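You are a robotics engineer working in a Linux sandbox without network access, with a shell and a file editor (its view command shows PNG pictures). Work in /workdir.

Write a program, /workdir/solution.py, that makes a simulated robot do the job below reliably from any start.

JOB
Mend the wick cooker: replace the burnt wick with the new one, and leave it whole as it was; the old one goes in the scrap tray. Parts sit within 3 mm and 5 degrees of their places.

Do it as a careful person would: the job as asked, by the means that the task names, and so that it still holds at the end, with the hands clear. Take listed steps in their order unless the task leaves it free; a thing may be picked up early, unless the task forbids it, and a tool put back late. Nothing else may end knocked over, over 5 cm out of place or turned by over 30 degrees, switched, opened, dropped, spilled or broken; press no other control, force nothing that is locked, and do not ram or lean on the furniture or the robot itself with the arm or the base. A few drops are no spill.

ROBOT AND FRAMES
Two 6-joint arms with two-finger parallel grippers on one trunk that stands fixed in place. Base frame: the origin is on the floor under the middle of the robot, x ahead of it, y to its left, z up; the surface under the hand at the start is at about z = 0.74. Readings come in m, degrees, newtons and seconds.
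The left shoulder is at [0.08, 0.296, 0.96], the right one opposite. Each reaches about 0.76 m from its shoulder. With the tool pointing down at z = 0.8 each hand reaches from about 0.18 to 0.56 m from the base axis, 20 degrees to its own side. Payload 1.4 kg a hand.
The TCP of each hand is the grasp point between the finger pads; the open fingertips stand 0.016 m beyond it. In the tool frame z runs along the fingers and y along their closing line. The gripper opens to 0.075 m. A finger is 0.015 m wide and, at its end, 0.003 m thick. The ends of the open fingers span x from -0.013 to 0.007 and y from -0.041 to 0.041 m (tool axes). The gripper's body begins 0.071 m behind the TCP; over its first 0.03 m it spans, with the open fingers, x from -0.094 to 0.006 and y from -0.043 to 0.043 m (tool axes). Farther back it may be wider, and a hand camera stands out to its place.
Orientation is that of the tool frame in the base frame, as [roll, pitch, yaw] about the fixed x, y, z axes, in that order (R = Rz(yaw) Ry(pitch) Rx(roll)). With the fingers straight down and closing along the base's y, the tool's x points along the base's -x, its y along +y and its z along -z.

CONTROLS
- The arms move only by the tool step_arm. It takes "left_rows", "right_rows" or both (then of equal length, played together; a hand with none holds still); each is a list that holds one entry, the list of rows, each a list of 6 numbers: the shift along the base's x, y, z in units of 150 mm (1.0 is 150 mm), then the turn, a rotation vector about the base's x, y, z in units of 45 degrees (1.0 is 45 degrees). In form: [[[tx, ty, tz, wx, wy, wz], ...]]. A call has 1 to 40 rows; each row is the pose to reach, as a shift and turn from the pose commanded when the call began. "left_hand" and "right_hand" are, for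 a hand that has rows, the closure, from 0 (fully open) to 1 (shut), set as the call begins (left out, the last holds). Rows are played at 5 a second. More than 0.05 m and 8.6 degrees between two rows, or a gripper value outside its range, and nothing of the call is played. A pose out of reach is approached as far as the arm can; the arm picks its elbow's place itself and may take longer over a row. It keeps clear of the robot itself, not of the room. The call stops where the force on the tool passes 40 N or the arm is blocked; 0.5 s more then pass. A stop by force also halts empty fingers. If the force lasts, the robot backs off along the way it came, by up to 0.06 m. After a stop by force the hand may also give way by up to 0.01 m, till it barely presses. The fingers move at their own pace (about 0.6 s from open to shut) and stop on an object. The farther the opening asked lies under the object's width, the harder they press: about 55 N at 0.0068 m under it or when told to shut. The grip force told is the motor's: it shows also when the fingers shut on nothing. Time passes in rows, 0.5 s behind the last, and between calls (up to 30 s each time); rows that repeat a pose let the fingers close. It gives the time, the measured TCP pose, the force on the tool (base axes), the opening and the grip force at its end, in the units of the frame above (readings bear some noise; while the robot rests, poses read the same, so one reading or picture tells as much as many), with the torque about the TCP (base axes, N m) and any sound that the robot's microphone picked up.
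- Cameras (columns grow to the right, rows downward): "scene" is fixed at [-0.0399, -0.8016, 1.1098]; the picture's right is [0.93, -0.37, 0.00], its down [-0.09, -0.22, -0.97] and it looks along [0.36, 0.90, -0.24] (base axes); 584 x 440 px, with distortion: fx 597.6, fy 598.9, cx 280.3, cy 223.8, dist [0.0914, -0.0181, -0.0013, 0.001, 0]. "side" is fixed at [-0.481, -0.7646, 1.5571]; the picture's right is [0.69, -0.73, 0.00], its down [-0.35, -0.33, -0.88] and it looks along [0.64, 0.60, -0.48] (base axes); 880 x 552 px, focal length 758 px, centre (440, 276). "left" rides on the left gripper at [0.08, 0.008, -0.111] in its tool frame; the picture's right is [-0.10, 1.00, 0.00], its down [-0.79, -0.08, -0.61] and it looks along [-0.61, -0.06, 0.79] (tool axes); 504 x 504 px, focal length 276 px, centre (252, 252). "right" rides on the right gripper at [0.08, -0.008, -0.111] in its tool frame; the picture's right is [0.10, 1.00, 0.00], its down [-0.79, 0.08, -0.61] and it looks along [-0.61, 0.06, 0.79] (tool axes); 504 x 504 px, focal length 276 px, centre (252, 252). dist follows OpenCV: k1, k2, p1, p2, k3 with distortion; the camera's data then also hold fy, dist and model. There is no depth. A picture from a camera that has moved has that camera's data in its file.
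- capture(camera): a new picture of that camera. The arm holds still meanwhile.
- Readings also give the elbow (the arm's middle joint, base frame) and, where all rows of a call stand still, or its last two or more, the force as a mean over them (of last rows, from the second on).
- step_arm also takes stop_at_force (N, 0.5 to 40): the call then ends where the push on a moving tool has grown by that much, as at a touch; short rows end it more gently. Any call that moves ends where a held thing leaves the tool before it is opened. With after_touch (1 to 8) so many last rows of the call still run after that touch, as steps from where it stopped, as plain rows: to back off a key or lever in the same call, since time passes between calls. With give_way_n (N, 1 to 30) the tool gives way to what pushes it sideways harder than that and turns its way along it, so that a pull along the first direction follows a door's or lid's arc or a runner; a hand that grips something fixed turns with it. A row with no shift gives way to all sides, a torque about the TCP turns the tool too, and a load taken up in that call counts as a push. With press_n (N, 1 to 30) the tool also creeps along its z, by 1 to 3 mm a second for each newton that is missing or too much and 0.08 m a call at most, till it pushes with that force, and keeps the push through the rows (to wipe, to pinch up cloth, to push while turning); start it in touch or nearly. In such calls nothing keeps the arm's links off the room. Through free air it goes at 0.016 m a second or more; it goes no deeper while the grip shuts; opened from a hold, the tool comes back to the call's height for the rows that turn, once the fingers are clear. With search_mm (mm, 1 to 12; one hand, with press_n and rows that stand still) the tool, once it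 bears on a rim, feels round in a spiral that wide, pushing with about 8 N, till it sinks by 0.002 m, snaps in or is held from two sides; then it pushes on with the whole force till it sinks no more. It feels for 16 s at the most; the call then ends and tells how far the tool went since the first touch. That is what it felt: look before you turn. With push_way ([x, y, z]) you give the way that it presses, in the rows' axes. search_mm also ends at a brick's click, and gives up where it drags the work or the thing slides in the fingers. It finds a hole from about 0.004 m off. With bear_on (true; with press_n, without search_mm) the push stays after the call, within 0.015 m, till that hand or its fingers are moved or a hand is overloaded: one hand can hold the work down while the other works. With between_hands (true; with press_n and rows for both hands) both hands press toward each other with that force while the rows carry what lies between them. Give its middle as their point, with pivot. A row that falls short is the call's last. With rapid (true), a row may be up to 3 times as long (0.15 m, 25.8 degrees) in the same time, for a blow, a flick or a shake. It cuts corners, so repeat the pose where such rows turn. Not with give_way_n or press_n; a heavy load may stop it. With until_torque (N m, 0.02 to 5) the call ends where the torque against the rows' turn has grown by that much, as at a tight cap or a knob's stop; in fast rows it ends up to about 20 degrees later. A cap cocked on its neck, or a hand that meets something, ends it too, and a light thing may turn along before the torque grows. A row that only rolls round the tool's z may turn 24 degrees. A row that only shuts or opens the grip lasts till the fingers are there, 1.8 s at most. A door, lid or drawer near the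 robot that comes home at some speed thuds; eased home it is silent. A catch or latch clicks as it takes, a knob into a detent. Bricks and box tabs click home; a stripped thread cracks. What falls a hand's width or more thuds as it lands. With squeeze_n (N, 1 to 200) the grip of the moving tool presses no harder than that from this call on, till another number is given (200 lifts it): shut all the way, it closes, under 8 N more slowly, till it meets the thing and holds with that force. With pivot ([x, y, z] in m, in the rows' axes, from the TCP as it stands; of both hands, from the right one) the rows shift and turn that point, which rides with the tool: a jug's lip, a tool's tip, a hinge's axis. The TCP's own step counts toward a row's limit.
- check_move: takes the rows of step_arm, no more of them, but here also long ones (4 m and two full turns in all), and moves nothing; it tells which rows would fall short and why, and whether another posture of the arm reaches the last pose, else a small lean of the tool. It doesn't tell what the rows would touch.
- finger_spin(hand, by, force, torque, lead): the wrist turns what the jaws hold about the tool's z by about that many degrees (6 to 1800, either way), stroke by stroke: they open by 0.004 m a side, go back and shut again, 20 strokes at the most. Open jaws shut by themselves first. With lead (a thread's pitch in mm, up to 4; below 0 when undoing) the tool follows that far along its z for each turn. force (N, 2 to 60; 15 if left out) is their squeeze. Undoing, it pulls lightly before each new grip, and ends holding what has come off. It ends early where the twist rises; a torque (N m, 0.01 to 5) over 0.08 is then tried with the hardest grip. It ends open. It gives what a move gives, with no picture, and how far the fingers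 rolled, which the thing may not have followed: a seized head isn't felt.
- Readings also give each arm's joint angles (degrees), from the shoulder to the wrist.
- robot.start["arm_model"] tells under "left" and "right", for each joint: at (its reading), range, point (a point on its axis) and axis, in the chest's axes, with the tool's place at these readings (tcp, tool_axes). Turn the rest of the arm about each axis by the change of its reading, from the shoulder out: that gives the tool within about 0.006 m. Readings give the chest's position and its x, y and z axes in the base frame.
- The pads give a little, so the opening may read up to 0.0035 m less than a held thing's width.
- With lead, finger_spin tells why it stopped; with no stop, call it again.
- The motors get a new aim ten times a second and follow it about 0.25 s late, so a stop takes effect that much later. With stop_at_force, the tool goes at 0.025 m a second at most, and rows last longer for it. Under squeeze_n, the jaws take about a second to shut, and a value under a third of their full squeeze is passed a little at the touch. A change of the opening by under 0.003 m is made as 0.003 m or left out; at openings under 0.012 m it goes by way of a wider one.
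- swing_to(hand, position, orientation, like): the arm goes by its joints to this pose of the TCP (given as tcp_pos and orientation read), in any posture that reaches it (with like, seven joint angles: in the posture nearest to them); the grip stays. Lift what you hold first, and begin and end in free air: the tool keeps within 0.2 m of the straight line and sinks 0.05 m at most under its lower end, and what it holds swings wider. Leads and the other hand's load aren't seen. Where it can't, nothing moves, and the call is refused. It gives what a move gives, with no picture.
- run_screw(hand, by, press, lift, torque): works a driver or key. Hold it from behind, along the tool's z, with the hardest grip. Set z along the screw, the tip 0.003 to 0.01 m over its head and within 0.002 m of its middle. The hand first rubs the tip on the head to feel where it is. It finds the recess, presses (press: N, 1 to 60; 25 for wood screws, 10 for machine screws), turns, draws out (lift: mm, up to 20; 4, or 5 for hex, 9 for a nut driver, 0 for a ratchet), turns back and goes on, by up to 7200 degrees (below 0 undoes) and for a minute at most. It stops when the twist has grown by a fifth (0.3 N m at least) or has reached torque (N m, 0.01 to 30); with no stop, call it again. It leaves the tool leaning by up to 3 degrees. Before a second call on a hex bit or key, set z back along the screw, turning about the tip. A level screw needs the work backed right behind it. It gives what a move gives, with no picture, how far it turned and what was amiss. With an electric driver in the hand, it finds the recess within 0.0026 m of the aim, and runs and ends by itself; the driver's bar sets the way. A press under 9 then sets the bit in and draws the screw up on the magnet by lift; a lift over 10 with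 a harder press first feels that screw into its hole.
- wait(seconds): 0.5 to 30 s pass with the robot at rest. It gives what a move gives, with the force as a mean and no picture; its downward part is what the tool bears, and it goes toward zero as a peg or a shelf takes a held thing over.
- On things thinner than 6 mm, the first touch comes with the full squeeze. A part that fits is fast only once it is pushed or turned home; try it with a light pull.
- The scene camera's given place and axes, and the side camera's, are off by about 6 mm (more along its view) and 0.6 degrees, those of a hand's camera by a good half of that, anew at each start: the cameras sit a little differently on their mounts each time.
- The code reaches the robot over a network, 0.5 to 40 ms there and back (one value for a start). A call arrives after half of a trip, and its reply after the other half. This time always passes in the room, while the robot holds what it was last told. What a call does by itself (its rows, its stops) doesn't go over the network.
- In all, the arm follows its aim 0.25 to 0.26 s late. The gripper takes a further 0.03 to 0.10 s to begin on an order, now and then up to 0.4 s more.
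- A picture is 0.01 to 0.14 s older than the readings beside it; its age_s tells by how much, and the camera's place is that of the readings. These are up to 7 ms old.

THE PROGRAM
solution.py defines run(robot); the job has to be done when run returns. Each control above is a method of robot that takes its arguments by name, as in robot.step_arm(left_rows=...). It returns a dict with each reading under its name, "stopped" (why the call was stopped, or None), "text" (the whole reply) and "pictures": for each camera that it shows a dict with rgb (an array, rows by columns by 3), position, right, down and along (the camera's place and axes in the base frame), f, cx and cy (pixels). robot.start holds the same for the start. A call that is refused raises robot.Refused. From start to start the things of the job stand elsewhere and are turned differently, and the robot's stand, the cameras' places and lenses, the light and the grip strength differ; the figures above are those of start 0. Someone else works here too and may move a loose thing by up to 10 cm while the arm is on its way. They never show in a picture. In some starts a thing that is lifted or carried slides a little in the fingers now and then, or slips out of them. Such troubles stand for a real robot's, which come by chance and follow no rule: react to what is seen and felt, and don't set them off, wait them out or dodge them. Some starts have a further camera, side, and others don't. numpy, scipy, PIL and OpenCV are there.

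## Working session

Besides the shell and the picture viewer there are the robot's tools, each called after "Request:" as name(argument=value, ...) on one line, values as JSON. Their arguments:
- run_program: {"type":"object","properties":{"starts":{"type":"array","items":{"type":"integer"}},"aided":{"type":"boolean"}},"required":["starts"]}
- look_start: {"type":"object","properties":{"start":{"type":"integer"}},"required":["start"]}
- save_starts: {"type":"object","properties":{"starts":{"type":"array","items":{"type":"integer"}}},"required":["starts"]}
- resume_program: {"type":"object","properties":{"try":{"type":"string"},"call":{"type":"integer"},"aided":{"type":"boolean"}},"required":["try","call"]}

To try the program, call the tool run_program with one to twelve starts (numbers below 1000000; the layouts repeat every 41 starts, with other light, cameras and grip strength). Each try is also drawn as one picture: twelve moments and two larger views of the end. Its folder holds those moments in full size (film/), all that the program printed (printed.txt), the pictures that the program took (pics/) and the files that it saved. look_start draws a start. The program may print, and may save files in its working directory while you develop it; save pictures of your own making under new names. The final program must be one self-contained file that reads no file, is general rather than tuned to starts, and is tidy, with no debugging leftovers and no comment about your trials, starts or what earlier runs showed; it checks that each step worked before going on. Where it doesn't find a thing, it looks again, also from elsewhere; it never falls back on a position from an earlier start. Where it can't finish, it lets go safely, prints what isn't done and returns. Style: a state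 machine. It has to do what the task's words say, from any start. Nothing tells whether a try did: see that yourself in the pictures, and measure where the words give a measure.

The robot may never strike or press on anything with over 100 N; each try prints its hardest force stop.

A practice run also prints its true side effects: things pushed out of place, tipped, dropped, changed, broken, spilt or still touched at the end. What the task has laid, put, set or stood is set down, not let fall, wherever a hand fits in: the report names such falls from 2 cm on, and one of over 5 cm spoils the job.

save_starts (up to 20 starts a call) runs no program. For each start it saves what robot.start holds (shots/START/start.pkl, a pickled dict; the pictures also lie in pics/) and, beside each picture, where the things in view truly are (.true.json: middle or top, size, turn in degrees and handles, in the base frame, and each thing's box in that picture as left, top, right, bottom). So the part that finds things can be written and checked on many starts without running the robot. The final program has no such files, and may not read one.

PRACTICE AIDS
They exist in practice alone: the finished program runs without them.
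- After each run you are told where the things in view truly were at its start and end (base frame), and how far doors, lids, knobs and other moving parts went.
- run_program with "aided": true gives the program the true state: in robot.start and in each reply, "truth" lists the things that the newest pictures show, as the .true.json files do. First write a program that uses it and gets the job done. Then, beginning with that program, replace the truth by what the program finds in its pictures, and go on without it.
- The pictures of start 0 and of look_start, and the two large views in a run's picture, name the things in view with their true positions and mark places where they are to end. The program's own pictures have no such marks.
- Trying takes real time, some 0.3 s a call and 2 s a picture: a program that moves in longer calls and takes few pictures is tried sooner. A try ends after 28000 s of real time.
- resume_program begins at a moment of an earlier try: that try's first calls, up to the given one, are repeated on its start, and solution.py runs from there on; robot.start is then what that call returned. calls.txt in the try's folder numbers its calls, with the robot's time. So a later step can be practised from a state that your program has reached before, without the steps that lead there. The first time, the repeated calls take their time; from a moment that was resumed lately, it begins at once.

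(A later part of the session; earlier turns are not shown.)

```bash
cd /workdir && cat src/70_skills.py src/80_job.py dev.py
```

```text
# ---------------------------------------------------------------- handling

class Hands:
    """Looking, picking, setting down and seating, each checked by a picture."""

    def __init__(self, robot):
        self.arms = [Arm(robot, "left"), Arm(robot, "right")]
        self.scene = Scene()
        self.planner = Planner(self.scene, self.arms)

    # ---- getting about

    def travel(self, arm, target):
        legs = self.planner.route(arm, target)
        if legs is None:
            raise Trouble(f"the {arm.side} hand has no clear way")
        for leg in legs:
            arm.follow(leg)
            end = arm.chain.forward(leg[-1])[0]
            for _ in range(3):
                if leg is not legs[-1] and arm.miss(end, COARSE) > 1.5:
                    arm.move(end)

    def adjust(self, arm, target):
        """Goes to a pose that a picture has just corrected: straight if it is close by, else by a planned way."""
        if arm.miss(target, COARSE) > 4:
            self.travel(arm, target)
        elif arm.miss(target, COARSE) > 0.5:
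            arm.move(target)

    @staticmethod
    def lookout(arm, inward):
        """A high pose near the shoulder, turned toward the other arm by so many degrees."""
        heading = inward if arm.side == "right" else -inward
        return pose([*(arm.chain.points[0] + polar(0.26, heading))[:2], 1.03], tool_rotation(heading, 12))

    def rest(self, arm):
        target = self.lookout(arm, -45)
        if np.linalg.norm((target - arm.place)[:3, 3]) > 0.04:
            self.travel(arm, target)

    def make_way_for(self, arm):
        for other in self.arms:
            if other is not arm:
                self.rest(other)

    def look_from(self, arm, tool):
        self.make_way_for(arm)
        self.travel(arm, tool)
        return self.scene.look(arm)

    # ---- seeing

    def measure(self, arm, thing, view=None):
        """Measures a thing and what carries it from where the hand is. True if a part in the hand showed as well."""
        scene, view = self.scene, view or self.scene.look(arm)
        load_seen = arm.load is not None and self.check_load(arm, view)
        base, free = thing.lineage()[-1], scene.freedoms(thing)
        if not scene.refit(view, free):
            lost = thing if thing is not base and scene.refit(view, scene.freedoms(base)) else base
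            if lost is base or not scene.refit(view, free):
                lost.lose()
                scene.find(view, lost, 0.12)
                raise Trouble(f"the {lost.name} isn't where it was")
        scene.table.add(view, scene.cooker)
        return load_seen

    def check_load(self, arm, view=None):
        """Makes sure that the fingers hold their part, and measures how it lies there. True if it showed."""
        if not arm.load.fills(arm.opening):
            raise Trouble(f"the {arm.load.name} isn't between the fingers")
        return self.scene.refit_load(view or self.scene.look(arm))

    def search(self, thing):
        """Looks for a thing, first about where it was last seen and then all over the table."""
        near = () if thing.last_seen is None else self.planner.outlooks(np.r_[thing.last_seen[:2, 3], TABLE + 0.04])
        far = ((arm, self.lookout(arm, inward)) for arm in self.arms for inward in (-20, 10, 35, 60))
        for looks, radius in ((itertools.islice(near, 4), 0.2), (far, 0.9)):
            for arm, tool in looks:
                if self.planner.route(arm, tool) is not None and self.scene.find(self.look_from(arm, tool), thing, radius):
                    return
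        raise Trouble(f"the {thing.name} can't be found")

    # ---- taking and leaving

    def pick(self, arm, part, grasp):
        planned = part.place

        def tool_at(height):
            tool = part.place @ grasp
            return shifted(tool, height * unit(UP - tool[2, 1] * tool[:3, 1]))

        self.make_way_for(arm)
        self.travel(arm, tool_at(HOVER))
        arm.grip(part.opening)
        self.measure(arm, part)
        if np.abs(difference(part.place, planned) / spread(0.03, 0.015, 7, 12)).max() > 1:
            raise Trouble(f"the {part.name} has been moved")
        for height, tolerance in ((part.top - part.pad + 0.018, COARSE * 0.75), (0.0, FINE)):
            arm.move(tool_at(height), 0.008)
            for _ in range(3):
                arm.settle(tool_at(height), tolerance)
                self.measure(arm, part)
                if arm.miss(tool_at(height), tolerance) < 1.6:
                    break
            if arm.miss(tool_at(height), COARSE) > 1.3:
                raise Trouble(f"the fingers don't get around the {part.name}")
        arm.grip(0, part.force, rows=8)
        on_cooker = part.parent is self.scene.cooker
        part.put(part.place, arm)
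        arm.load, part.fallen = part, False
        self.check_load(arm)
        self.lift(arm, part, on_cooker)

    def lift(self, arm, part, on_cooker):
        """Draws the held part off the cooker along its axis, straightened if need be, or lifts it off its bed."""
        cooker = self.scene.cooker
        local = inverse(cooker.place) @ part.place
        if on_cooker and np.linalg.norm(local[:2, 3]) < 0.02 and tilt_of(local) < 30:
            begin = cooker.place @ pose(local[2, 3] * UP, rot_z(turn_of(local)))
            rise = max(part.clear - local[2, 3], 0.02)
        else:
            begin, rise = part.place, 0.035
        arm.move(shifted(begin, 0.01 * UP) @ inverse(part.local), 0.004)
        for _ in range(3):
            arm.move(shifted(begin, rise * UP) @ inverse(part.local), 0.005)
            if not self.check_load(arm):
                raise Trouble(f"the {part.name} doesn't show in the hand")
            if part.place[2, 3] > begin[2, 3] + rise - 0.01:
                return

    def lower(self, arm, tool):
        """Lowers the load to the pose and on till the arm lags behind, as it does when the load is borne."""
        for depth in np.arange(0.004, 0.037, 0.004):
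            target = shifted(tool, -depth * UP)
            arm.move(target, 0.004)
            if arm.place[2, 3] - target[2, 3] > 0.0055:
                return True
        return False

    def release(self, arm, parent):
        part, tool = arm.load, arm.place
        arm.load = None
        part.put(part.place, parent)
        arm.grip(part.opening, part.force)
        arm.move(shifted(tool, HOVER * UP), 0.008)

    def set_down(self, arm, parent, place):
        """Stands the held part on the table or in the tray."""
        part, local = arm.load, place if parent is None else inverse(parent.place) @ place

        def tool_at(height):
            return shifted(local if parent is None else parent.place @ local, height * UP) @ inverse(part.local)

        hover = 0.035 if parent is None else TRAY_SIZE[2] + HEADROOM
        self.travel(arm, tool_at(hover))
        if parent is None:
            self.check_load(arm)
        else:
            self.measure(arm, parent)
        self.adjust(arm, tool_at(hover))
        arm.move(tool_at(0.012), 0.006)
        borne = self.lower(arm, tool_at(0))
        if not borne or self.check_load(arm) and arm.place[2, 3] > tool_at(0.012)[2, 3]:
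            self.scene.table.barred |= self.scene.table.within(place[:3, 3], 0.05)
            raise Trouble(f"the {part.name} can't stand there")
        self.release(arm, parent)
        part.local = pose([*part.local[:2, 3], local[2, 3]], local[:3, :3])
        part.fallen = part.tipped
        self.measure(arm, part)

    def seat(self, arm, place):
        """Lines the held part up over its seat by the camera, eases it in and lowers it home."""
        part, cooker = arm.load, self.scene.cooker
        turn = turn_of(inverse(cooker.place) @ place)

        def tool_at(height):
            return cooker.place @ pose(height * UP, rot_z(turn)) @ inverse(part.local)

        def offset():
            return inverse(cooker.place) @ part.place

        def measure():
            if not self.measure(arm, cooker):
                raise Trouble(f"the {part.name} doesn't show in the hand")

        def line_up(height, tolerance):
            for _ in range(5):
                arm.settle(tool_at(height), tolerance, part.local[:3, 3])
                measure()
                if arm.miss(tool_at(height), tolerance, part.local[:3, 3]) < 1.5:
                    return

        self.travel(arm, tool_at(part.clear))
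        measure()
        self.adjust(arm, tool_at(part.clear))
        if part.clear - part.entry > 0.04:
            line_up(part.clear - 0.01, FINE)
        arm.move(tool_at(part.entry + 0.01), 0.006)
        measure()
        turn = turn if part.period else turn_of(offset())
        line_up(part.entry + 0.005, FINEST)
        for _ in range(14):
            height, foot = offset()[2, 3], part.local[:3, 3]
            if height < part.entry - 0.005:
                break
            if arm.miss(tool_at(height), FINEST, foot) < 2 or not arm.steer(tool_at(height), FINEST, foot):
                arm.pulse(arm.chain.solve(tool_at(height - 0.003), arm.q)[0] - arm.q)
        measure()
        if offset()[2, 3] > part.entry - 0.003:
            raise Trouble(f"the {part.name} doesn't enter its seat")
        for extra in (0.002, 0.005, 0.009):
            arm.move(tool_at(part.seat - extra), 0.004)
            measure()
            if offset()[2, 3] < part.seat + 0.0012:
                break
        if offset()[2, 3] > part.seat + 0.004:
            raise Trouble(f"the {part.name} doesn't go home")
        self.release(arm, cooker)
        part.local = pose(part.seat * UP, rot_z(turn_of(part.local)))
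        self.measure(arm, part)

    def recover(self, arm):
        """After a trouble: finds out what the hand holds, takes it up a little and looks for what it has lost."""
        part, lost = arm.load, None
        if part:
            arm.grip(0, part.force)
            if part.fills(arm.opening):
                self.check_load(arm)
            else:
                arm.load, lost, part.fallen = None, part, True
                part.lose()
                arm.grip(part.opening)
        low = part.place[2, 3] < TABLE + part.clear if arm.load else arm.place[2, 3] < CRUISE
        path = low and arm.line(shifted(arm.place, 0.04 * UP), 0.006)
        if path:
            arm.follow(path)
        if lost:
            self.scene.find(self.scene.look(arm), lost, 0.12)


# ---------------------------------------------------------------- the job

class Job:
    """The state machine. Each state does one step, checks it and names the next state."""

    def __init__(self, robot):
        self.robot = robot
        self.hands = Hands(robot)
        self.scene, self.planner = self.hands.scene, self.hands.planner
        self.limits = {self.find: 6, self.take: 12, self.set_down: 10, self.fit: 8, self.decide: 40, self.recover: 20}
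        self.visits = collections.Counter()
        self.restart = self.prepare
        self.part = self.plan = None
        self.tries_with_grasp = 0

    def run(self):
        state = self.prepare
        while state:
            self.visits[state, self.part] += 1
            if self.visits[state, self.part] > self.limits.get(state, 4):
                state = self.give_up
            try:
                state = state()
            except (Trouble, self.robot.Refused) as trouble:
                print(f"{state.__name__}: {trouble}")
                state = self.recover

    def attempt(self):
        return contextlib.suppress(Trouble, self.robot.Refused)

    def prepare(self):
        """Takes both arms aside and finds where each camera sits on its hand."""
        for arm in self.hands.arms:
            mounts = [self.scene.measure_mount(self.scene.look(arm))]
            self.hands.rest(arm)
            mounts.append(self.scene.measure_mount(self.scene.look(arm)))
            arm.mount = max(mounts, key=lambda mount: mount[0])[1]
        self.restart = self.survey
        return self.survey

    def survey(self):
        """Finds the cooker, the tray, the new wick and the free table, and calibrates both arms on them."""
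        hands, scene = self.hands, self.scene
        for arm, turns in zip(hands.arms, ((20, 55, -15), (40, 5))):
            arm.grip(0.01)
            for inward in turns:
                view = hands.look_from(arm, hands.lookout(arm, inward))
                in_view = [thing for thing in scene.standing() if thing.parent is None and view.shown(thing) > 0.4]
                if in_view:
                    scene.refit(view, dict.fromkeys(in_view, STEADY))
                for thing in (scene.cooker, scene.tray, scene.fresh):
                    if not thing.known:
                        scene.find(view, thing)
                if scene.cooker.known:
                    scene.table.add(view, scene.cooker)
        self.restart = self.decide
        return self.decide

    def next_move(self):
        """The part to move next and where it goes (None: aside on the table); no part if all are home."""
        scene = self.scene
        order = [scene.burnt, scene.fresh, scene.chimney, scene.support]
        part = next((part for part in order if not scene.is_home(part)), None)
        if part is None:
            return None, None
        in_hand = [other for other in order if isinstance(other.parent, Arm)]
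        in_the_way = [other for other in order[:order.index(part):-1] if other.parent is scene.cooker]
        needs_cooker = scene.cooker in (part.parent, scene.home(part))
        tipped = [other for other in order[::-1] if other.tipped and not scene.is_home(other)]
        first = (in_hand + tipped + in_the_way * needs_cooker + [part])[0]
        needs_new_grasp = first.tipped or in_hand and self.tries_with_grasp >= 3
        return first, scene.home(part) if first is part and not needs_new_grasp else None

    def decide(self):
        """Chooses the next step from where things are now."""
        if not all(thing.known for thing in self.scene.things):
            return self.find
        self.part, home = self.next_move()
        if self.part is None:
            return self.inspect
        self.plan = self.planner.plan(self.part, home, in_stages=self.visits[self.set_down, self.part] < 4)
        if self.plan is None:
            return self.reconsider
        if self.part.parent is not self.plan.arm:
            return self.take
        return self.fit if self.plan.parent is self.scene.cooker else self.set_down

    def reconsider(self):
        """No grasp reaches the part: scrap that lies in the tray may stay there, anything else is sought anew."""
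        part = self.part
        if part is self.scene.burnt and part.parent is self.scene.tray:
            part.fallen = False
            return self.decide
        if not isinstance(part.parent, Arm):
            part.lose()
        raise Trouble(f"there is no way to move the {part.name}")

    def find(self):
        self.hands.search(next(thing for thing in self.scene.things if not thing.known))
        return self.decide

    def take(self):
        self.tries_with_grasp = 0
        self.hands.pick(self.plan.arm, self.part, self.plan.grasp)
        return self.decide

    def set_down(self):
        self.hands.set_down(self.plan.arm, self.plan.parent, self.plan.place)
        return self.decide

    def fit(self):
        self.tries_with_grasp += 1
        self.hands.seat(self.plan.arm, self.plan.place)
        return self.decide

    def recover(self):
        for arm in self.hands.arms:
            with self.attempt():
                self.hands.recover(arm)
        return self.restart

    def inspect(self):
        """A last look at the cooker and at the tray."""
        scene = self.scene
        for parts in ((scene.support, scene.chimney), (scene.burnt,)):
            for arm, tool in itertools.islice(self.planner.outlooks(parts[0].place[:3, 3]), 1):
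                view = self.hands.look_from(arm, tool)
                for part in parts:
                    self.hands.measure(arm, part, view)
        return self.withdraw if all(map(scene.is_home, scene.parts)) else self.decide

    def withdraw(self):
        for arm in self.hands.arms:
            self.hands.rest(arm)
        print("The cooker has its new wick and is whole again; the burnt wick is in the scrap tray.")

    def give_up(self):
        """Sets down what is held, takes the hands away and tells what is left to do."""
        hands, scene = self.hands, self.scene
        for arm in hands.arms:
            with self.attempt():
                plan = arm.load and self.planner.plan(arm.load, None)
                if plan:
                    hands.set_down(arm, None, plan.place)
            with self.attempt():
                if arm.load:
                    any(hands.lower(arm, arm.place) for _ in range(12))
                    hands.release(arm, scene.bearer(arm.load, arm.load.place))
            with self.attempt():
                hands.rest(arm)
        left = [f"the {part.name} isn't in its place" for part in scene.parts if not scene.is_home(part)]
        if scene.burnt.parent is scene.cooker:
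            left.append("the cooker still has its burnt wick")
        print("Not done:", "; ".join(left) or "the last check")


def run(robot):
    Job(robot).run()


# ======== development logging
import pickle as _pk, time as _tm, traceback as _tb
np.set_printoptions(suppress=True,precision=1,linewidth=200,formatter={'float':lambda x:'%.1f'%x})
_K=np.repeat([1e3,57.3],3); _L=open('log.txt','w'); _views=[]; _st={'n':0,'t':0,'t0':_tm.time()}
def _log(*a): print(f"[{_st['n']} {_st['t']:.0f}s]",*a,file=_L,flush=True)
def _wrap(cls,name,before=None,after=None):
    f=getattr(cls,name); static=isinstance(cls.__dict__[name],staticmethod)
    def g(*a,**k):
        c=before(*a,**k) if before else None
        r=f(*a,**k)
        if after: after(r,c,*a,**k)
        return r
    g.__name__=name; setattr(cls,name,staticmethod(g) if static else g)
def _snap(things): return [(t.name,None if t.parent is None else getattr(t.parent,'name','arm_'+getattr(t.parent,'side','')),t.local) for t in things]
def _look(v,c,sc,arm):
    _views.append(dict(call=_st['n'],side=arm.side,reading=arm.reading,offsets=arm.offsets,doubt=arm.doubt,mount=arm.mount,opening=arm.opening,things=_snap(sc.things),last={t.name:t.last_seen for t in sc.things},fallen=[t.name for t in sc.things if t.fallen],focal=v.focal,centre=v.centre)); v.rec=_views[-1]; _st['sc']=sc
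    _log('LOOK',len(_views)-1,arm.side,arm.place[:3,3]*1e3)
_wrap(Scene,'look',after=_look)
def _acc(r,c,f):
    v=f.view; v.rec['after']=(v.arm.offsets,_snap(v.things)); out=[]
    for t,p in zip(f.free,c):
        s=f'{t.name} q{f.matches[t]:.2f}'+('' if p is None else f' d{difference(t.local,p)*_K}' )
        if t.parent is None: s+=f' at{t.place[:2,3]*1e3} {turn_of(t.place):.1f}'+(f' z{(t.place[2,3]-TABLE)*1e3:.0f} tilt{tilt_of(t.place):.0f}' if t.fallen or tilt_of(t.place)>1 else '')
        elif isinstance(t.parent,Arm) and np.linalg.norm((t.place-_st['sc'].cooker.place)[:2,3])<.03: o=inverse(_st['sc'].cooker.place)@t.place; s+=f' REL{o[:3,3]*1e3} tilt{tilt_of(o):.1f} turn{turn_of(o):.1f}'
        elif isinstance(t.parent,Arm): s+=f' z{(t.place[2,3]-TABLE)*1e3:.1f} tilt{tilt_of(t.place):.1f}'
        else: s+=f' loc{t.local[:3,3]*1e3} tilt{tilt_of(t.local):.1f} turn{turn_of(t.local):.1f}'
        out.append(s)
    _log('   fit',' | '.join(out),'off',np.degrees(v.arm.offsets))
_wrap(Fit,'accept',lambda f:[t.local for t in f.free],_acc)
_oab=Scene.accept_best
def _accept_best(sc,fits,least=FAIR_MATCH):
    fits=list(fits); r=_oab(sc,fits,least)
    if not r: _log('   nofit',[t.name for t in fits[0].free] if fits else '',sorted([round(float(f.quality),2) for f in fits])[::-1][:6])
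    return r
Scene.accept_best=_accept_best
_wrap(Scene,'measure_mount',after=lambda r,c,v:_log('   mount',round(r[0],2),difference(r[1],v.arm.mount)*_K))
_wrap(Arm,'follow',lambda a,p:a.q,lambda r,c,a,p:_log('  follow',a.side[0],len(p),'err',difference(a.place,a.chain.forward(p[-1])[0])[:3]*1e3,'jerr',np.degrees(a.q-p[-1])*10,'run',np.degrees(p[-1]-c)))
_pul=[]; _calls=[]
_DROPS=0; _CHANCE=0.4
_ofollow=Arm.follow
def _follow(a,path):
    if _DROPS and a.load and len(path)>=14 and not a.load.tipped:
        rng=_st.setdefault('rng',np.random.default_rng(int(abs(a.robot.start['left_joint angles'][1]*1e3+a.robot.start['left_wrist_force'][0]*1e4+a.robot.start['right_tcp_pos'][0]*1e5))))
        ck=_st['sc'].cooker.place; feet=np.array([(a.chain.forward(q)[0]@a.load.local)[:3,3] for q in path]); r=np.linalg.norm((feet-ck[:3,3])[:,:2],axis=1)
        w=np.where((r>.015)&(r<.1+a.load.radius),1,.05); w[:2]=0; w[-1]=0
        if _st.get('drops',0)<_DROPS and rng.random()<_CHANCE and w.max()==1:
            k=rng.choice(len(path),p=w/w.sum()); _st['drops']=_st.get('drops',0)+1
            _ofollow(a,path[:k+1]); msg=f'TEST DROP {a.load.name} r{r[k]*1e3:.0f} z{(feet[k,2]-TABLE)*1e3:.0f}'
            a.grip(min(a.opening+.012,OPEN),rows=2); _ofollow(a,path[k+1:k+4]); raise Trouble(msg)
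    _ofollow(a,path)
Arm.follow=_follow
_wrap(Arm,'pulse',lambda a,ch:(a.q,a.place,a.stuck.copy()),lambda r,c,a,ch:(_pul.append((a.side,ch,a.q-c[0],c[2],c[0],a.load and a.load.name)),_st.get('in') or _log('  pulse want',(a.jacobian@ch)[:3]*1e3,'got',difference(a.place,c[1])[:3]*1e3)))
_wrap(Arm,'settle',lambda a,T,w,point=(0,0,0):(_st.__setitem__('in',1),_st['n'],a.miss(T,w,point)),lambda r,c,a,T,w,point=(0,0,0):(_st.__setitem__('in',0),_log(f'  settle {c[2]:.1f}->{a.miss(T,w,point):.1f} in {_st["n"]-c[1]}',a.error(T,point)*_K)))
_wrap(Arm,'grip',after=lambda r,c,a,o,*x,**k:_log('  grip',a.side[0],o,'->',a.opening))
def _pl(p,c,pl,part,*x,**k):
    if p is None: return _log(' plan',part.name,'NONE')
    T=p.place@p.grasp; _log(' plan',part.name,p.arm.side,f'cost {p.cost:.1f} lean {180-tilt_of(T):.0f} swing {wrap(heading_of(T)-p.arm.heading_to(T[:3,3])):.0f} to',getattr(p.parent,'name','table'),p.place[:3,3]*1e3)
_wrap(Planner,'plan',after=_pl)
for _n in('pick','set_down','seat','search','recover'): _wrap(Hands,_n,lambda h,*a,_n=_n,**k:_log('==',_n,*[getattr(x,'name',getattr(x,'side','')) for x in a]))
_wrap(Job,'inspect',lambda j:_log('== inspect'))
_ti=Trouble.__init__
def _tinit(s,m): _ti(s,m); _log('!!TROUBLE',m)
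Trouble.__init__=_tinit
class _R:
    def __init__(s,r): s.r=r; s.start=r.start; s.Refused=r.Refused
    def __getattr__(s,n):
        def g(**k):
            _st['n']+=1
            try: r=getattr(s.r,n)(**k)
            except s.r.Refused as e: _log('!!REFUSED',e); raise
            _st['t']=r.get('time_s') or _st['t']
            if n!='capture': _calls.append((_st['n'],k,{a:b for a,b in r.items() if a!='pictures'},[(p.name,p.parent.side) for p in _st['sc'].parts if isinstance(p.parent,Arm)]))
            txt=[l for l in r['text'].split('\n') if any(w in l.lower() for w in('sound','heard','short','thud','click'))]
            if txt or r.get('stopped'): _log('!!TEXT',r.get('stopped'),txt)
            return r
        return g
def run(robot):
    job=Job(_R(robot))
    try: job.run()
    except Exception: _tb.print_exc(file=_L); print(_tb.format_exc()[-600:])
    finally:
        print('calls',_st['n'],'looks',len(_views),'robot s',_st['t'],'real s',round(_tm.time()-_st['t0']),'cpu',round(_tm.process_time()))
        _pk.dump(dict(views=_views,pulses=_pul,calls=_calls,bare=job.scene.table.bare,start={k:v for k,v in robot.start.items() if k not in('pictures','truth')}),open('rec.pkl','wb')); _L.flush()
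```

```bash
cd /workdir && cat lib.py sim.py lg.sh vw.py t18.py t14.py; ls runs | tail -30
```

```text
import glob,pickle,json,time,sys
for _f in sorted(glob.glob('/workdir/src/*.py')): exec(compile(open(_f).read(),_f,'exec'))
from mont import montage,crop
np.set_printoptions(suppress=True,precision=2,linewidth=180)
K=np.repeat([1e3,57.3],3)
class Fake:
    def __init__(s,n): s.start=pickle.load(open(f'/workdir/shots/{n}/start.pkl','rb'))
    def capture(s,camera): return s.start
def truth(s):
    T={}
    for f in glob.glob(f'/workdir/shots/{s}/pics/*.true.json'):
        for t in json.load(open(f))['things']: T[t['name']]=t
    return T
def draw(view,s=1,g=.7,col=((0,255,255),(255,0,255),(255,255,0),(0,255,0),(255,128,0),(0,0,255))):
    im=(255*(view.rgb[:,:,::-1]/255.)**g).astype(np.uint8); im=cv2.resize(im,None,fx=s,fy=s,interpolation=cv2.INTER_CUBIC)
    for k,t in enumerate(view.things):
        if not t.known: continue
        for p in view.outline(t)[1]: cv2.circle(im,tuple(np.round(((p+.5)*s-.5)*16).astype(int)),10,col[k%6],-1,cv2.LINE_AA,4)
    return im
from PIL import Image
class Rep:
    """Rebuilds scene and arms of a recorded run at look k."""
    def __init__(s,run):
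        s.dir=glob.glob(f'/workdir/runs/{run}*')[0]; s.rec=pickle.load(open(s.dir+'/rec.pkl','rb')); s.start=s.rec['start']
        s.hands=Hands(s); s.scene=s.hands.scene; s.planner=s.hands.planner; s.scene.table.bare=s.rec['bare']
        s.pics=sorted(glob.glob(s.dir+'/pics/*.png'))
    def at(s,k,after=True):
        for j in range(k+1):
            v=s.rec['views'][j]; arm=s.hands.arms[v['side']=='right']
            arm.reading,arm.doubt,arm.mount,arm.opening=v['reading'],v['doubt'],v['mount'],v['opening']
            off,snap=v['after'] if (after or j<k) and 'after' in v and j>3 else (v['offsets'],v['things'])
            arm.calibrate(off)
        names={t.name:t for t in s.scene.things}; names.update({'arm_left':s.hands.arms[0],'arm_right':s.hands.arms[1],None:None})
        for n,p,l in snap:
            if n in names: names[n].parent,names[n].local=names[p],l
        for t in s.scene.things: t.last_seen=v.get('last',{}).get(t.name); t.fallen=t.name in v.get('fallen',())
        for a in s.hands.arms: a.load=next((p for p in s.scene.parts if p.parent is a),None)
        s.arm=arm; s.v=v
        return arm
    def file(s,k):
        v=s.rec['views'][k]
        return [p for p in s.pics if not p.split('/')[-1].startswith('000_')][k]
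    def view(s,k,after=True):
        arm=s.at(k,after); v=s.v
        return View(dict(rgb=np.array(Image.open(s.file(k))),f=v['focal'],cx=v['centre'][0]+.5,cy=v['centre'][1]+.5),arm,s.scene.things)
from lib import *
def setup(s):
    T=truth(s); R=Fake(s); h=Hands(R); sc=h.scene
    for a in h.arms: a.picture()
    P=lambda n,y:pose([*T[n]['centre'][:2],TABLE],rot_z(T[y]['yaw']))
    sc.cooker.local=P('burner chimney','wick cooker'); sc.tray.local=P('scrap tray','scrap tray'); sc.fresh.local=P('new wick','new wick')
    c=sc.cooker.place[:3,3]; X=sc.table.points
    sc.table.bare=(X[...,0]>sc.tray.place[0,3]-.1)&(abs(X[...,1])<.6)&(X[...,0]<.75)&~((X[...,0]>c[0]+.18)&(abs(X[...,1]-c[1]+.05)<.22))
    return h
def setq(arm,q): arm.reading=q-arm.offsets; arm.calibrate(arm.offsets)
def carry(h,part,p):
    """simulates pick, lift and the carry; returns foot path or None"""
    sc,arm=h.scene,p.arm
    tool=part.place@p.grasp; q=arm.joints(tool); onc=part.parent is sc.cooker and not part.tipped
    setq(arm,q); part.put(part.place,arm); arm.load=part; arm.opening=part.width
    setq(arm,arm.joints(shifted(tool,(part.clear-part.seat if onc else .035)*UP),q))
    hover=part.clear-part.seat if p.parent is sc.cooker else .035 if p.parent is None else .055
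    t=time.time(); legs=h.planner.route(arm,shifted(p.place,hover*UP)@p.grasp); t=time.time()-t
    pts=None if legs is None else np.array([(arm.chain.forward(q)[0]@part.local)[:3,3] for q in [arm.q]+[q for l in legs for q in l]])
    arm.load=None; part.put(p.place,p.parent)
    return pts,t,legs
#!/bin/sh
# lg.sh run from_call to_call
awk -v a=$2 -v b=$3 '{n=substr($1,2)+0; if(n>=a&&n<=b)print}' runs/$1*/log.txt | sed 's/ off \[.*//; s/ jerr .*//; s/^\[\([0-9]*\) [0-9]*s\]/\1/' | cut -c1-${4:-190}
from lib import *
# vw.py run:k[b] ...  (b = before the fit); crops round the middle
ims=[];lab=[]; R={}
box=eval(sys.argv[1]); S=int(sys.argv[2])
for a in sys.argv[3:]:
    run,ks=a.split(':'); r=R.setdefault(run,Rep(run))
    for k in ks.split(','):
        v=r.view(int(k.rstrip('bn')),after='b' not in k)
        if 'n' in k: v.things=[]
        im=draw(v,S,.55); x0,y0,x1,y1=[S*c for c in box]; ims.append(im[y0:y1,x0:x1]); lab.append(run[4:]+' '+k)
n=min(4,len(ims)) if len(ims)!=6 else 3
montage(ims,'v/a.png',n,min(1680//n,800),lab)
from lib import *
# t18.py run:part:k,k ...   finds the lost part in recorded views
ims=[];lab=[]
for a in sys.argv[1:]:
    run,name,ks=a.split(':'); r=Rep(run); part=getattr(r.scene,name)
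    ks=list(map(int,ks.split(',')))
    last=None
    for k in range(ks[0],-1,-1):
        r.at(k,False)
        if part.known: last=part.place; break
    for k in ks:
        v=r.view(k,False); part.parent,part.local=None,None; part.fallen=True; part.last_seen=r.v.get('last',{}).get(part.name,last)
        t=time.time(); ok=r.scene.find(v,part,.2)
        print(run,k,ok,f'{time.time()-t:.0f}s',*((f'q{v.match(part):.2f}',part.place[:3,3]*1e3,f'tilt{tilt_of(part.place):.0f} ov{r.scene.overlap(part,part.place)*1e3:.0f}',getattr(part.parent,'name',None)) if ok else ()),flush=True)
        ims.append(draw(v,2,.55)); lab.append(f'{run[9:]} {k}')
montage(ims,'v/a.png',min(4,len(ims)),min(1680//min(4,len(ims)),600),lab)
from lib import *
import re
# tray finding in all survey views of recorded runs
for run in ['013_start124','013_start132','013_start147','013_start162','013_start166','013_start177','012_start103','012_start85']:
    r=Rep(run); r.at(len(r.rec['views'])-1); T=r.scene.tray.place.copy(); out=[]
    for k in range(4,9):
        v=r.view(k,True); t=r.scene.tray; t.parent,t.local=None,None
        if r.scene.find_tray(v): out.append(f'{k}:{v.match(t):.2f} {np.linalg.norm((t.place-T)[:2,3])*1e3:.0f}mm {wrap(turn_of(t.place)-turn_of(T),180):.0f}deg d{np.linalg.norm(t.place[:3,3]-v.eye):.2f}')
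    print(run,out)
007_start8
008_start8
009_start8
010_start43
010_start44
010_start54
010_start62
011_start44
012_start103
012_start125
012_start136
012_start85
013_start124
013_start132
013_start147
013_start162
013_start166
013_start177
014_start212
014_start215
014_start216
014_start217
014_start221
014_start227
014_start228
014_start231
014_start232
014_start234
014_start235
014_start238
```

```bash
cd /workdir && for r in 014_start212 014_start217 014_start221; do echo $r; grep -n "LOOK\|fit" runs/$r/log.txt | sed -n 5,26p | sed 's/ off \[.*//' | cut -c1-230; done; grep -c nofit runs/01[34]*/log.txt
```

```text
014_start212
13:[9 17s] LOOK 4 left [302.4 211.5 1027.2]
14:[9 17s]    nofit  []
15:[9 17s]    fit scrap tray q0.86 at[449.0 -288.2] 97.1
16:[9 17s]    nofit ['new wick'] [0.48, 0.47]
18:[11 22s] LOOK 5 left [208.6 87.9 1030.9]
19:[11 22s]    fit cooker q0.62 at[472.0 132.2] 98.7
20:[11 22s]    nofit ['new wick'] [0.32, 0.28]
22:[13 29s] LOOK 6 left [311.8 368.3 1033.4]
23:[13 29s]    fit cooker q0.71 d[5.4 -2.0 0.0 0.0 0.0 -0.8] at[477.4 130.2] -22.0
24:[13 29s]    nofit ['new wick'] [0.14]
28:[17 40s] LOOK 7 right [257.0 -131.1 1028.4]
29:[17 40s]    nofit ['scrap tray'] [0.28, 0.21, 0.12, 0.05, 0.01, 0.0]
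30:[17 40s]    fit new wick q0.80 at[579.8 -260.9] -0.0
32:[19 44s] LOOK 8 right [320.0 -276.9 1030.9]
33:[19 44s]    nofit ['cooker', 'scrap tray', 'new wick'] [0.04, 0.02, 0.01, 0.01, 0.01, 0.01]
39:[23 56s] LOOK 9 left [499.2 125.0 964.8]
40:[23 56s]    fit cooker q0.71 d[-0.4 -1.6 0.0 -0.0 0.0 -0.4] at[477.0 128.6] -22.4 | pan support q0.78 d[0.0 0.0 -0.3 0.0 -0.1 0.1] loc[0.0 0.0 139.7] tilt0.1 turn0.1
43:[25 59s] LOOK 10 left [495.1 130.5 937.1]
44:[25 59s]    fit cooker q0.69 d[0.4 1.1 0.0 -0.0 0.0 0.3] at[477.4 129.7] -22.2 | pan support q0.73 d[-0.1 -0.0 0.2 0.1 -0.0 -0.1] loc[-0.0 -0.0 139.9] tilt0.2 turn0.0
47:[27 61s] LOOK 11 left [496.7 132.1 905.5]
48:[27 61s]    fit cooker q0.70 d[-0.1 -0.4 -0.0 -0.0 -0.0 -0.1] at[477.3 129.3] -22.2 | pan support q0.70 d[-0.0 0.0 -0.1 -0.0 -0.0 -0.0] loc[-0.1 -0.0 139.8] tilt0.2 turn-0.0
50:[29 64s] LOOK 12 left [496.7 132.1 905.6]
014_start217
14:[10 16s] LOOK 4 left [304.4 209.8 1029.9]
15:[10 16s]    fit cooker q0.57 at[412.3 179.9] 62.3
16:[10 16s]    nofit  []
17:[10 16s]    nofit ['new wick'] [0.51, 0.51, 0.51, 0.39]
19:[12 22s] LOOK 5 left [207.9 87.0 1031.8]
20:[12 22s]    fit cooker q0.65 d[-1.8 0.9 0.0 -0.0 0.0 -0.4] at[410.5 180.8] -58.1
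21:[12 22s]    nofit  []
22:[12 22s]    fit new wick q0.59 at[484.9 -159.4] -0.0
24:[14 28s] LOOK 6 left [310.3 369.3 1028.8]
25:[14 28s]    fit cooker q0.61 d[3.4 -2.0 -0.0 0.0 0.0 -0.5] at[414.0 178.8] -58.6
26:[14 28s]    nofit  []
30:[18 38s] LOOK 7 right [256.3 -130.4 1026.1]
31:[18 38s]    nofit ['cooker', 'new wick'] [0.1, 0.09, 0.04, 0.03, 0.03, 0.03]
32:[18 38s]    nofit  []
34:[20 42s] LOOK 8 right [320.4 -275.5 1034.1]
35:[20 42s]    fit new wick q0.74 d[1.9 0.8 0.0 -0.0 0.0 0.0] at[486.8 -158.6] 0.0
36:[20 42s]    nofit  []
40:[23 49s] LOOK 9 left [304.4 389.3 1029.4]
41:[23 49s]    nofit  []
43:[25 52s] LOOK 10 left [314.8 252.0 1029.6]
44:[25 52s]    nofit  []
46:[27 55s] LOOK 11 left [273.3 150.2 1030.2]
014_start221
13:[9 12s] LOOK 4 left [304.3 210.0 1029.4]
14:[9 12s]    fit cooker q0.61 at[462.4 188.3] 75.1
15:[9 12s]    fit scrap tray q0.88 at[369.2 -71.1] 92.9
16:[9 12s]    fit new wick q0.66 at[597.5 -44.0] 0.0
18:[11 18s] LOOK 5 left [208.7 87.1 1031.6]
19:[11 18s]    fit cooker q0.68 d[-0.7 1.9 0.0 -0.0 0.0 -0.3] at[461.6 190.2] -45.2 | scrap tray q0.72 d[-1.2 0.4 0.1 -0.0 -0.0 0.4] at[368.0 -70.7] 93.3 | new wick q0.58 d[0.5 -0.4 -0.1 0.0 0.0 0.0] at[598.0 -44.4] 0.0
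21:[13 24s] LOOK 6 left [310.2 369.3 1029.5]
22:[13 24s]    fit cooker q0.65 d[6.8 -1.7 -0.0 0.0 0.0 -0.8] at[468.4 188.5] -46.1
26:[17 34s] LOOK 7 right [256.2 -133.8 1031.3]
27:[17 34s]    nofit ['scrap tray', 'new wick'] [0.17, 0.12, 0.12, 0.12, 0.12, 0.01]
29:[19 38s] LOOK 8 right [320.1 -275.9 1030.8]
30:[19 38s]    nofit ['cooker', 'scrap tray', 'new wick'] [0.3, 0.17, 0.17, 0.17, 0.06, 0.01]
36:[23 50s] LOOK 9 left [483.8 177.8 960.1]
37:[23 50s]    fit cooker q0.74 d[-2.6 -1.4 0.0 -0.0 0.0 0.1] at[465.8 187.0] -46.0 | pan support q0.76 d[0.1 0.1 -0.4 0.0 -0.1 0.0] loc[0.1 0.1 139.6] tilt0.1 turn0.0
40:[25 52s] LOOK 10 left [484.4 182.7 937.8]
41:[25 52s]    fit cooker q0.70 d[0.8 0.3 -0.0 -0.0 0.0 0.0] at[466.6 187.3] -46.0 | pan support q0.74 d[-0.1 -0.1 0.2 0.0 -0.1 -0.1] loc[-0.0 0.0 139.8] tilt0.2 turn-0.0
44:[27 55s] LOOK 11 left [485.3 182.4 905.8]
45:[27 55s]    fit cooker q0.71 d[0.4 -0.0 -0.0 0.0 0.0 0.0] at[467.0 187.3] -45.9 | pan support q0.70 d[-0.1 -0.0 0.0 -0.0 0.0 -0.0] loc[-0.1 0.0 139.8] tilt0.2 turn-0.1
47:[29 57s] LOOK 12 left [485.3 182.4 906.1]
48:[29 57s]    fit pan support q0.72 d[0.0 -0.2 -0.1 -0.2 0.0 -0.2] REL[-0.0 -0.2 140.0] tilt0.2 turn0.2
51:[32 62s] LOOK 13 left [485.5 182.4 943.4]
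52:[32 62s]    fit pan support q0.76 d[-0.0 -0.0 -0.0 -0.1 -0.1 -0.1] REL[-0.1 -0.3 177.5] tilt0.4 turn0.3
runs/013_start124/log.txt:3
runs/013_start132/log.txt:11
runs/013_start147/log.txt:4
runs/013_start162/log.txt:17
runs/013_start166/log.txt:1
runs/013_start177/log.txt:4
runs/014_start212/log.txt:103
runs/014_start215/log.txt:146
runs/014_start216/log.txt:1
runs/014_start217/log.txt:9
runs/014_start221/log.txt:6
runs/014_start227/log.txt:6
runs/014_start228/log.txt:1
runs/014_start231/log.txt:3
runs/014_start232/log.txt:0
runs/014_start234/log.txt:3
runs/014_start235/log.txt:6
runs/014_start238/log.txt:0
```

```bash
cd /workdir && python3 vw.py "(0,0,504,400)" 2 014_start221:4,7b,8b 014_start212:4,7b,8b && grep -n "fit" runs/014_start221/log.txt | grep -v "nofit" | grep -n "tray\|new wick" | head -8 | cut -c1-250; grep -h "LOOK.*right" -A1 runs/014_start221/log.txt | sed -n 10,22p | cut -c1-250
```

```text
2:15:[9 12s]    fit scrap tray q0.88 at[369.2 -71.1] 92.9 off [-0.0 -0.2 -0.2 -0.7 0.9 -0.3]
3:16:[9 12s]    fit new wick q0.66 at[597.5 -44.0] 0.0 off [-0.0 -0.2 -0.3 -0.7 0.8 -0.2]
4:19:[11 18s]    fit cooker q0.68 d[-0.7 1.9 0.0 -0.0 0.0 -0.3] at[461.6 190.2] -45.2 | scrap tray q0.72 d[-1.2 0.4 0.1 -0.0 -0.0 0.4] at[368.0 -70.7] 93.3 | new wick q0.58 d[0.5 -0.4 -0.1 0.0 0.0 0.0] at[598.0 -44.4] 0.0 off [-0.6 1.0 -1.1 -0.9 1.0 
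28:136:[84 153s]    fit scrap tray q0.76 d[-2.4 -1.1 0.0 -0.0 0.0 -0.8] at[365.6 -71.8] 92.5 off [-1.3 0.6 -0.6 -0.7 1.0 -2.0]
30:146:[92 166s]    fit scrap tray q0.82 d[0.5 -1.9 0.0 0.0 0.0 0.2] at[366.1 -73.7] 92.6 | burnt wick q0.79 d[0.9 -1.0 -1.8 -0.3 0.2 -0.0] loc[-0.6 0.1 2.2] tilt0.4 turn-154.2 off [-1.3 0.7 -0.7 -0.9 1.0 -1.9]
31:157:[98 184s]    fit new wick q0.69 at[594.5 -61.4] -0.0 off [0.0 -0.0 -0.3 -2.8 0.5 -0.2]
32:167:[102 192s]    fit new wick q0.65 d[0.9 -0.4 -0.0 -0.0 0.0 -0.0] at[595.5 -61.9] -0.0 off [0.0 -0.1 -0.3 -2.8 0.4 -0.3]
33:171:[104 193s]    fit new wick q0.68 d[0.5 -0.3 0.0 -0.0 0.0 0.0] at[596.0 -62.2] -0.0 off [0.0 -0.0 -0.3 -2.8 0.3 -0.4]
[19 38s] LOOK 8 right [320.1 -275.9 1030.8]
[19 38s]    nofit ['cooker', 'scrap tray', 'new wick'] [0.3, 0.17, 0.17, 0.17, 0.06, 0.01]
--
[98 184s] LOOK 33 right [590.1 -45.8 824.6]
[98 184s]    nofit ['new wick'] [0.21, 0.2, 0.09, 0.07, 0.04, 0.04]
--
[102 192s] LOOK 34 right [590.0 -63.4 829.6]
[102 192s]    fit new wick q0.65 d[0.9 -0.4 -0.0 -0.0 0.0 -0.0] at[595.5 -61.9] -0.0 off [0.0 -0.1 -0.3 -2.8 0.4 -0.3]
--
[104 193s] LOOK 35 right [592.1 -63.0 813.9]
[104 193s]    fit new wick q0.68 d[0.5 -0.3 0.0 -0.0 0.0 0.0] at[596.0 -62.2] -0.0 off [0.0 -0.0 -0.3 -2.8 0.3 -0.4]
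--
[106 196s] LOOK 36 right [592.6 -63.7 775.5]
```

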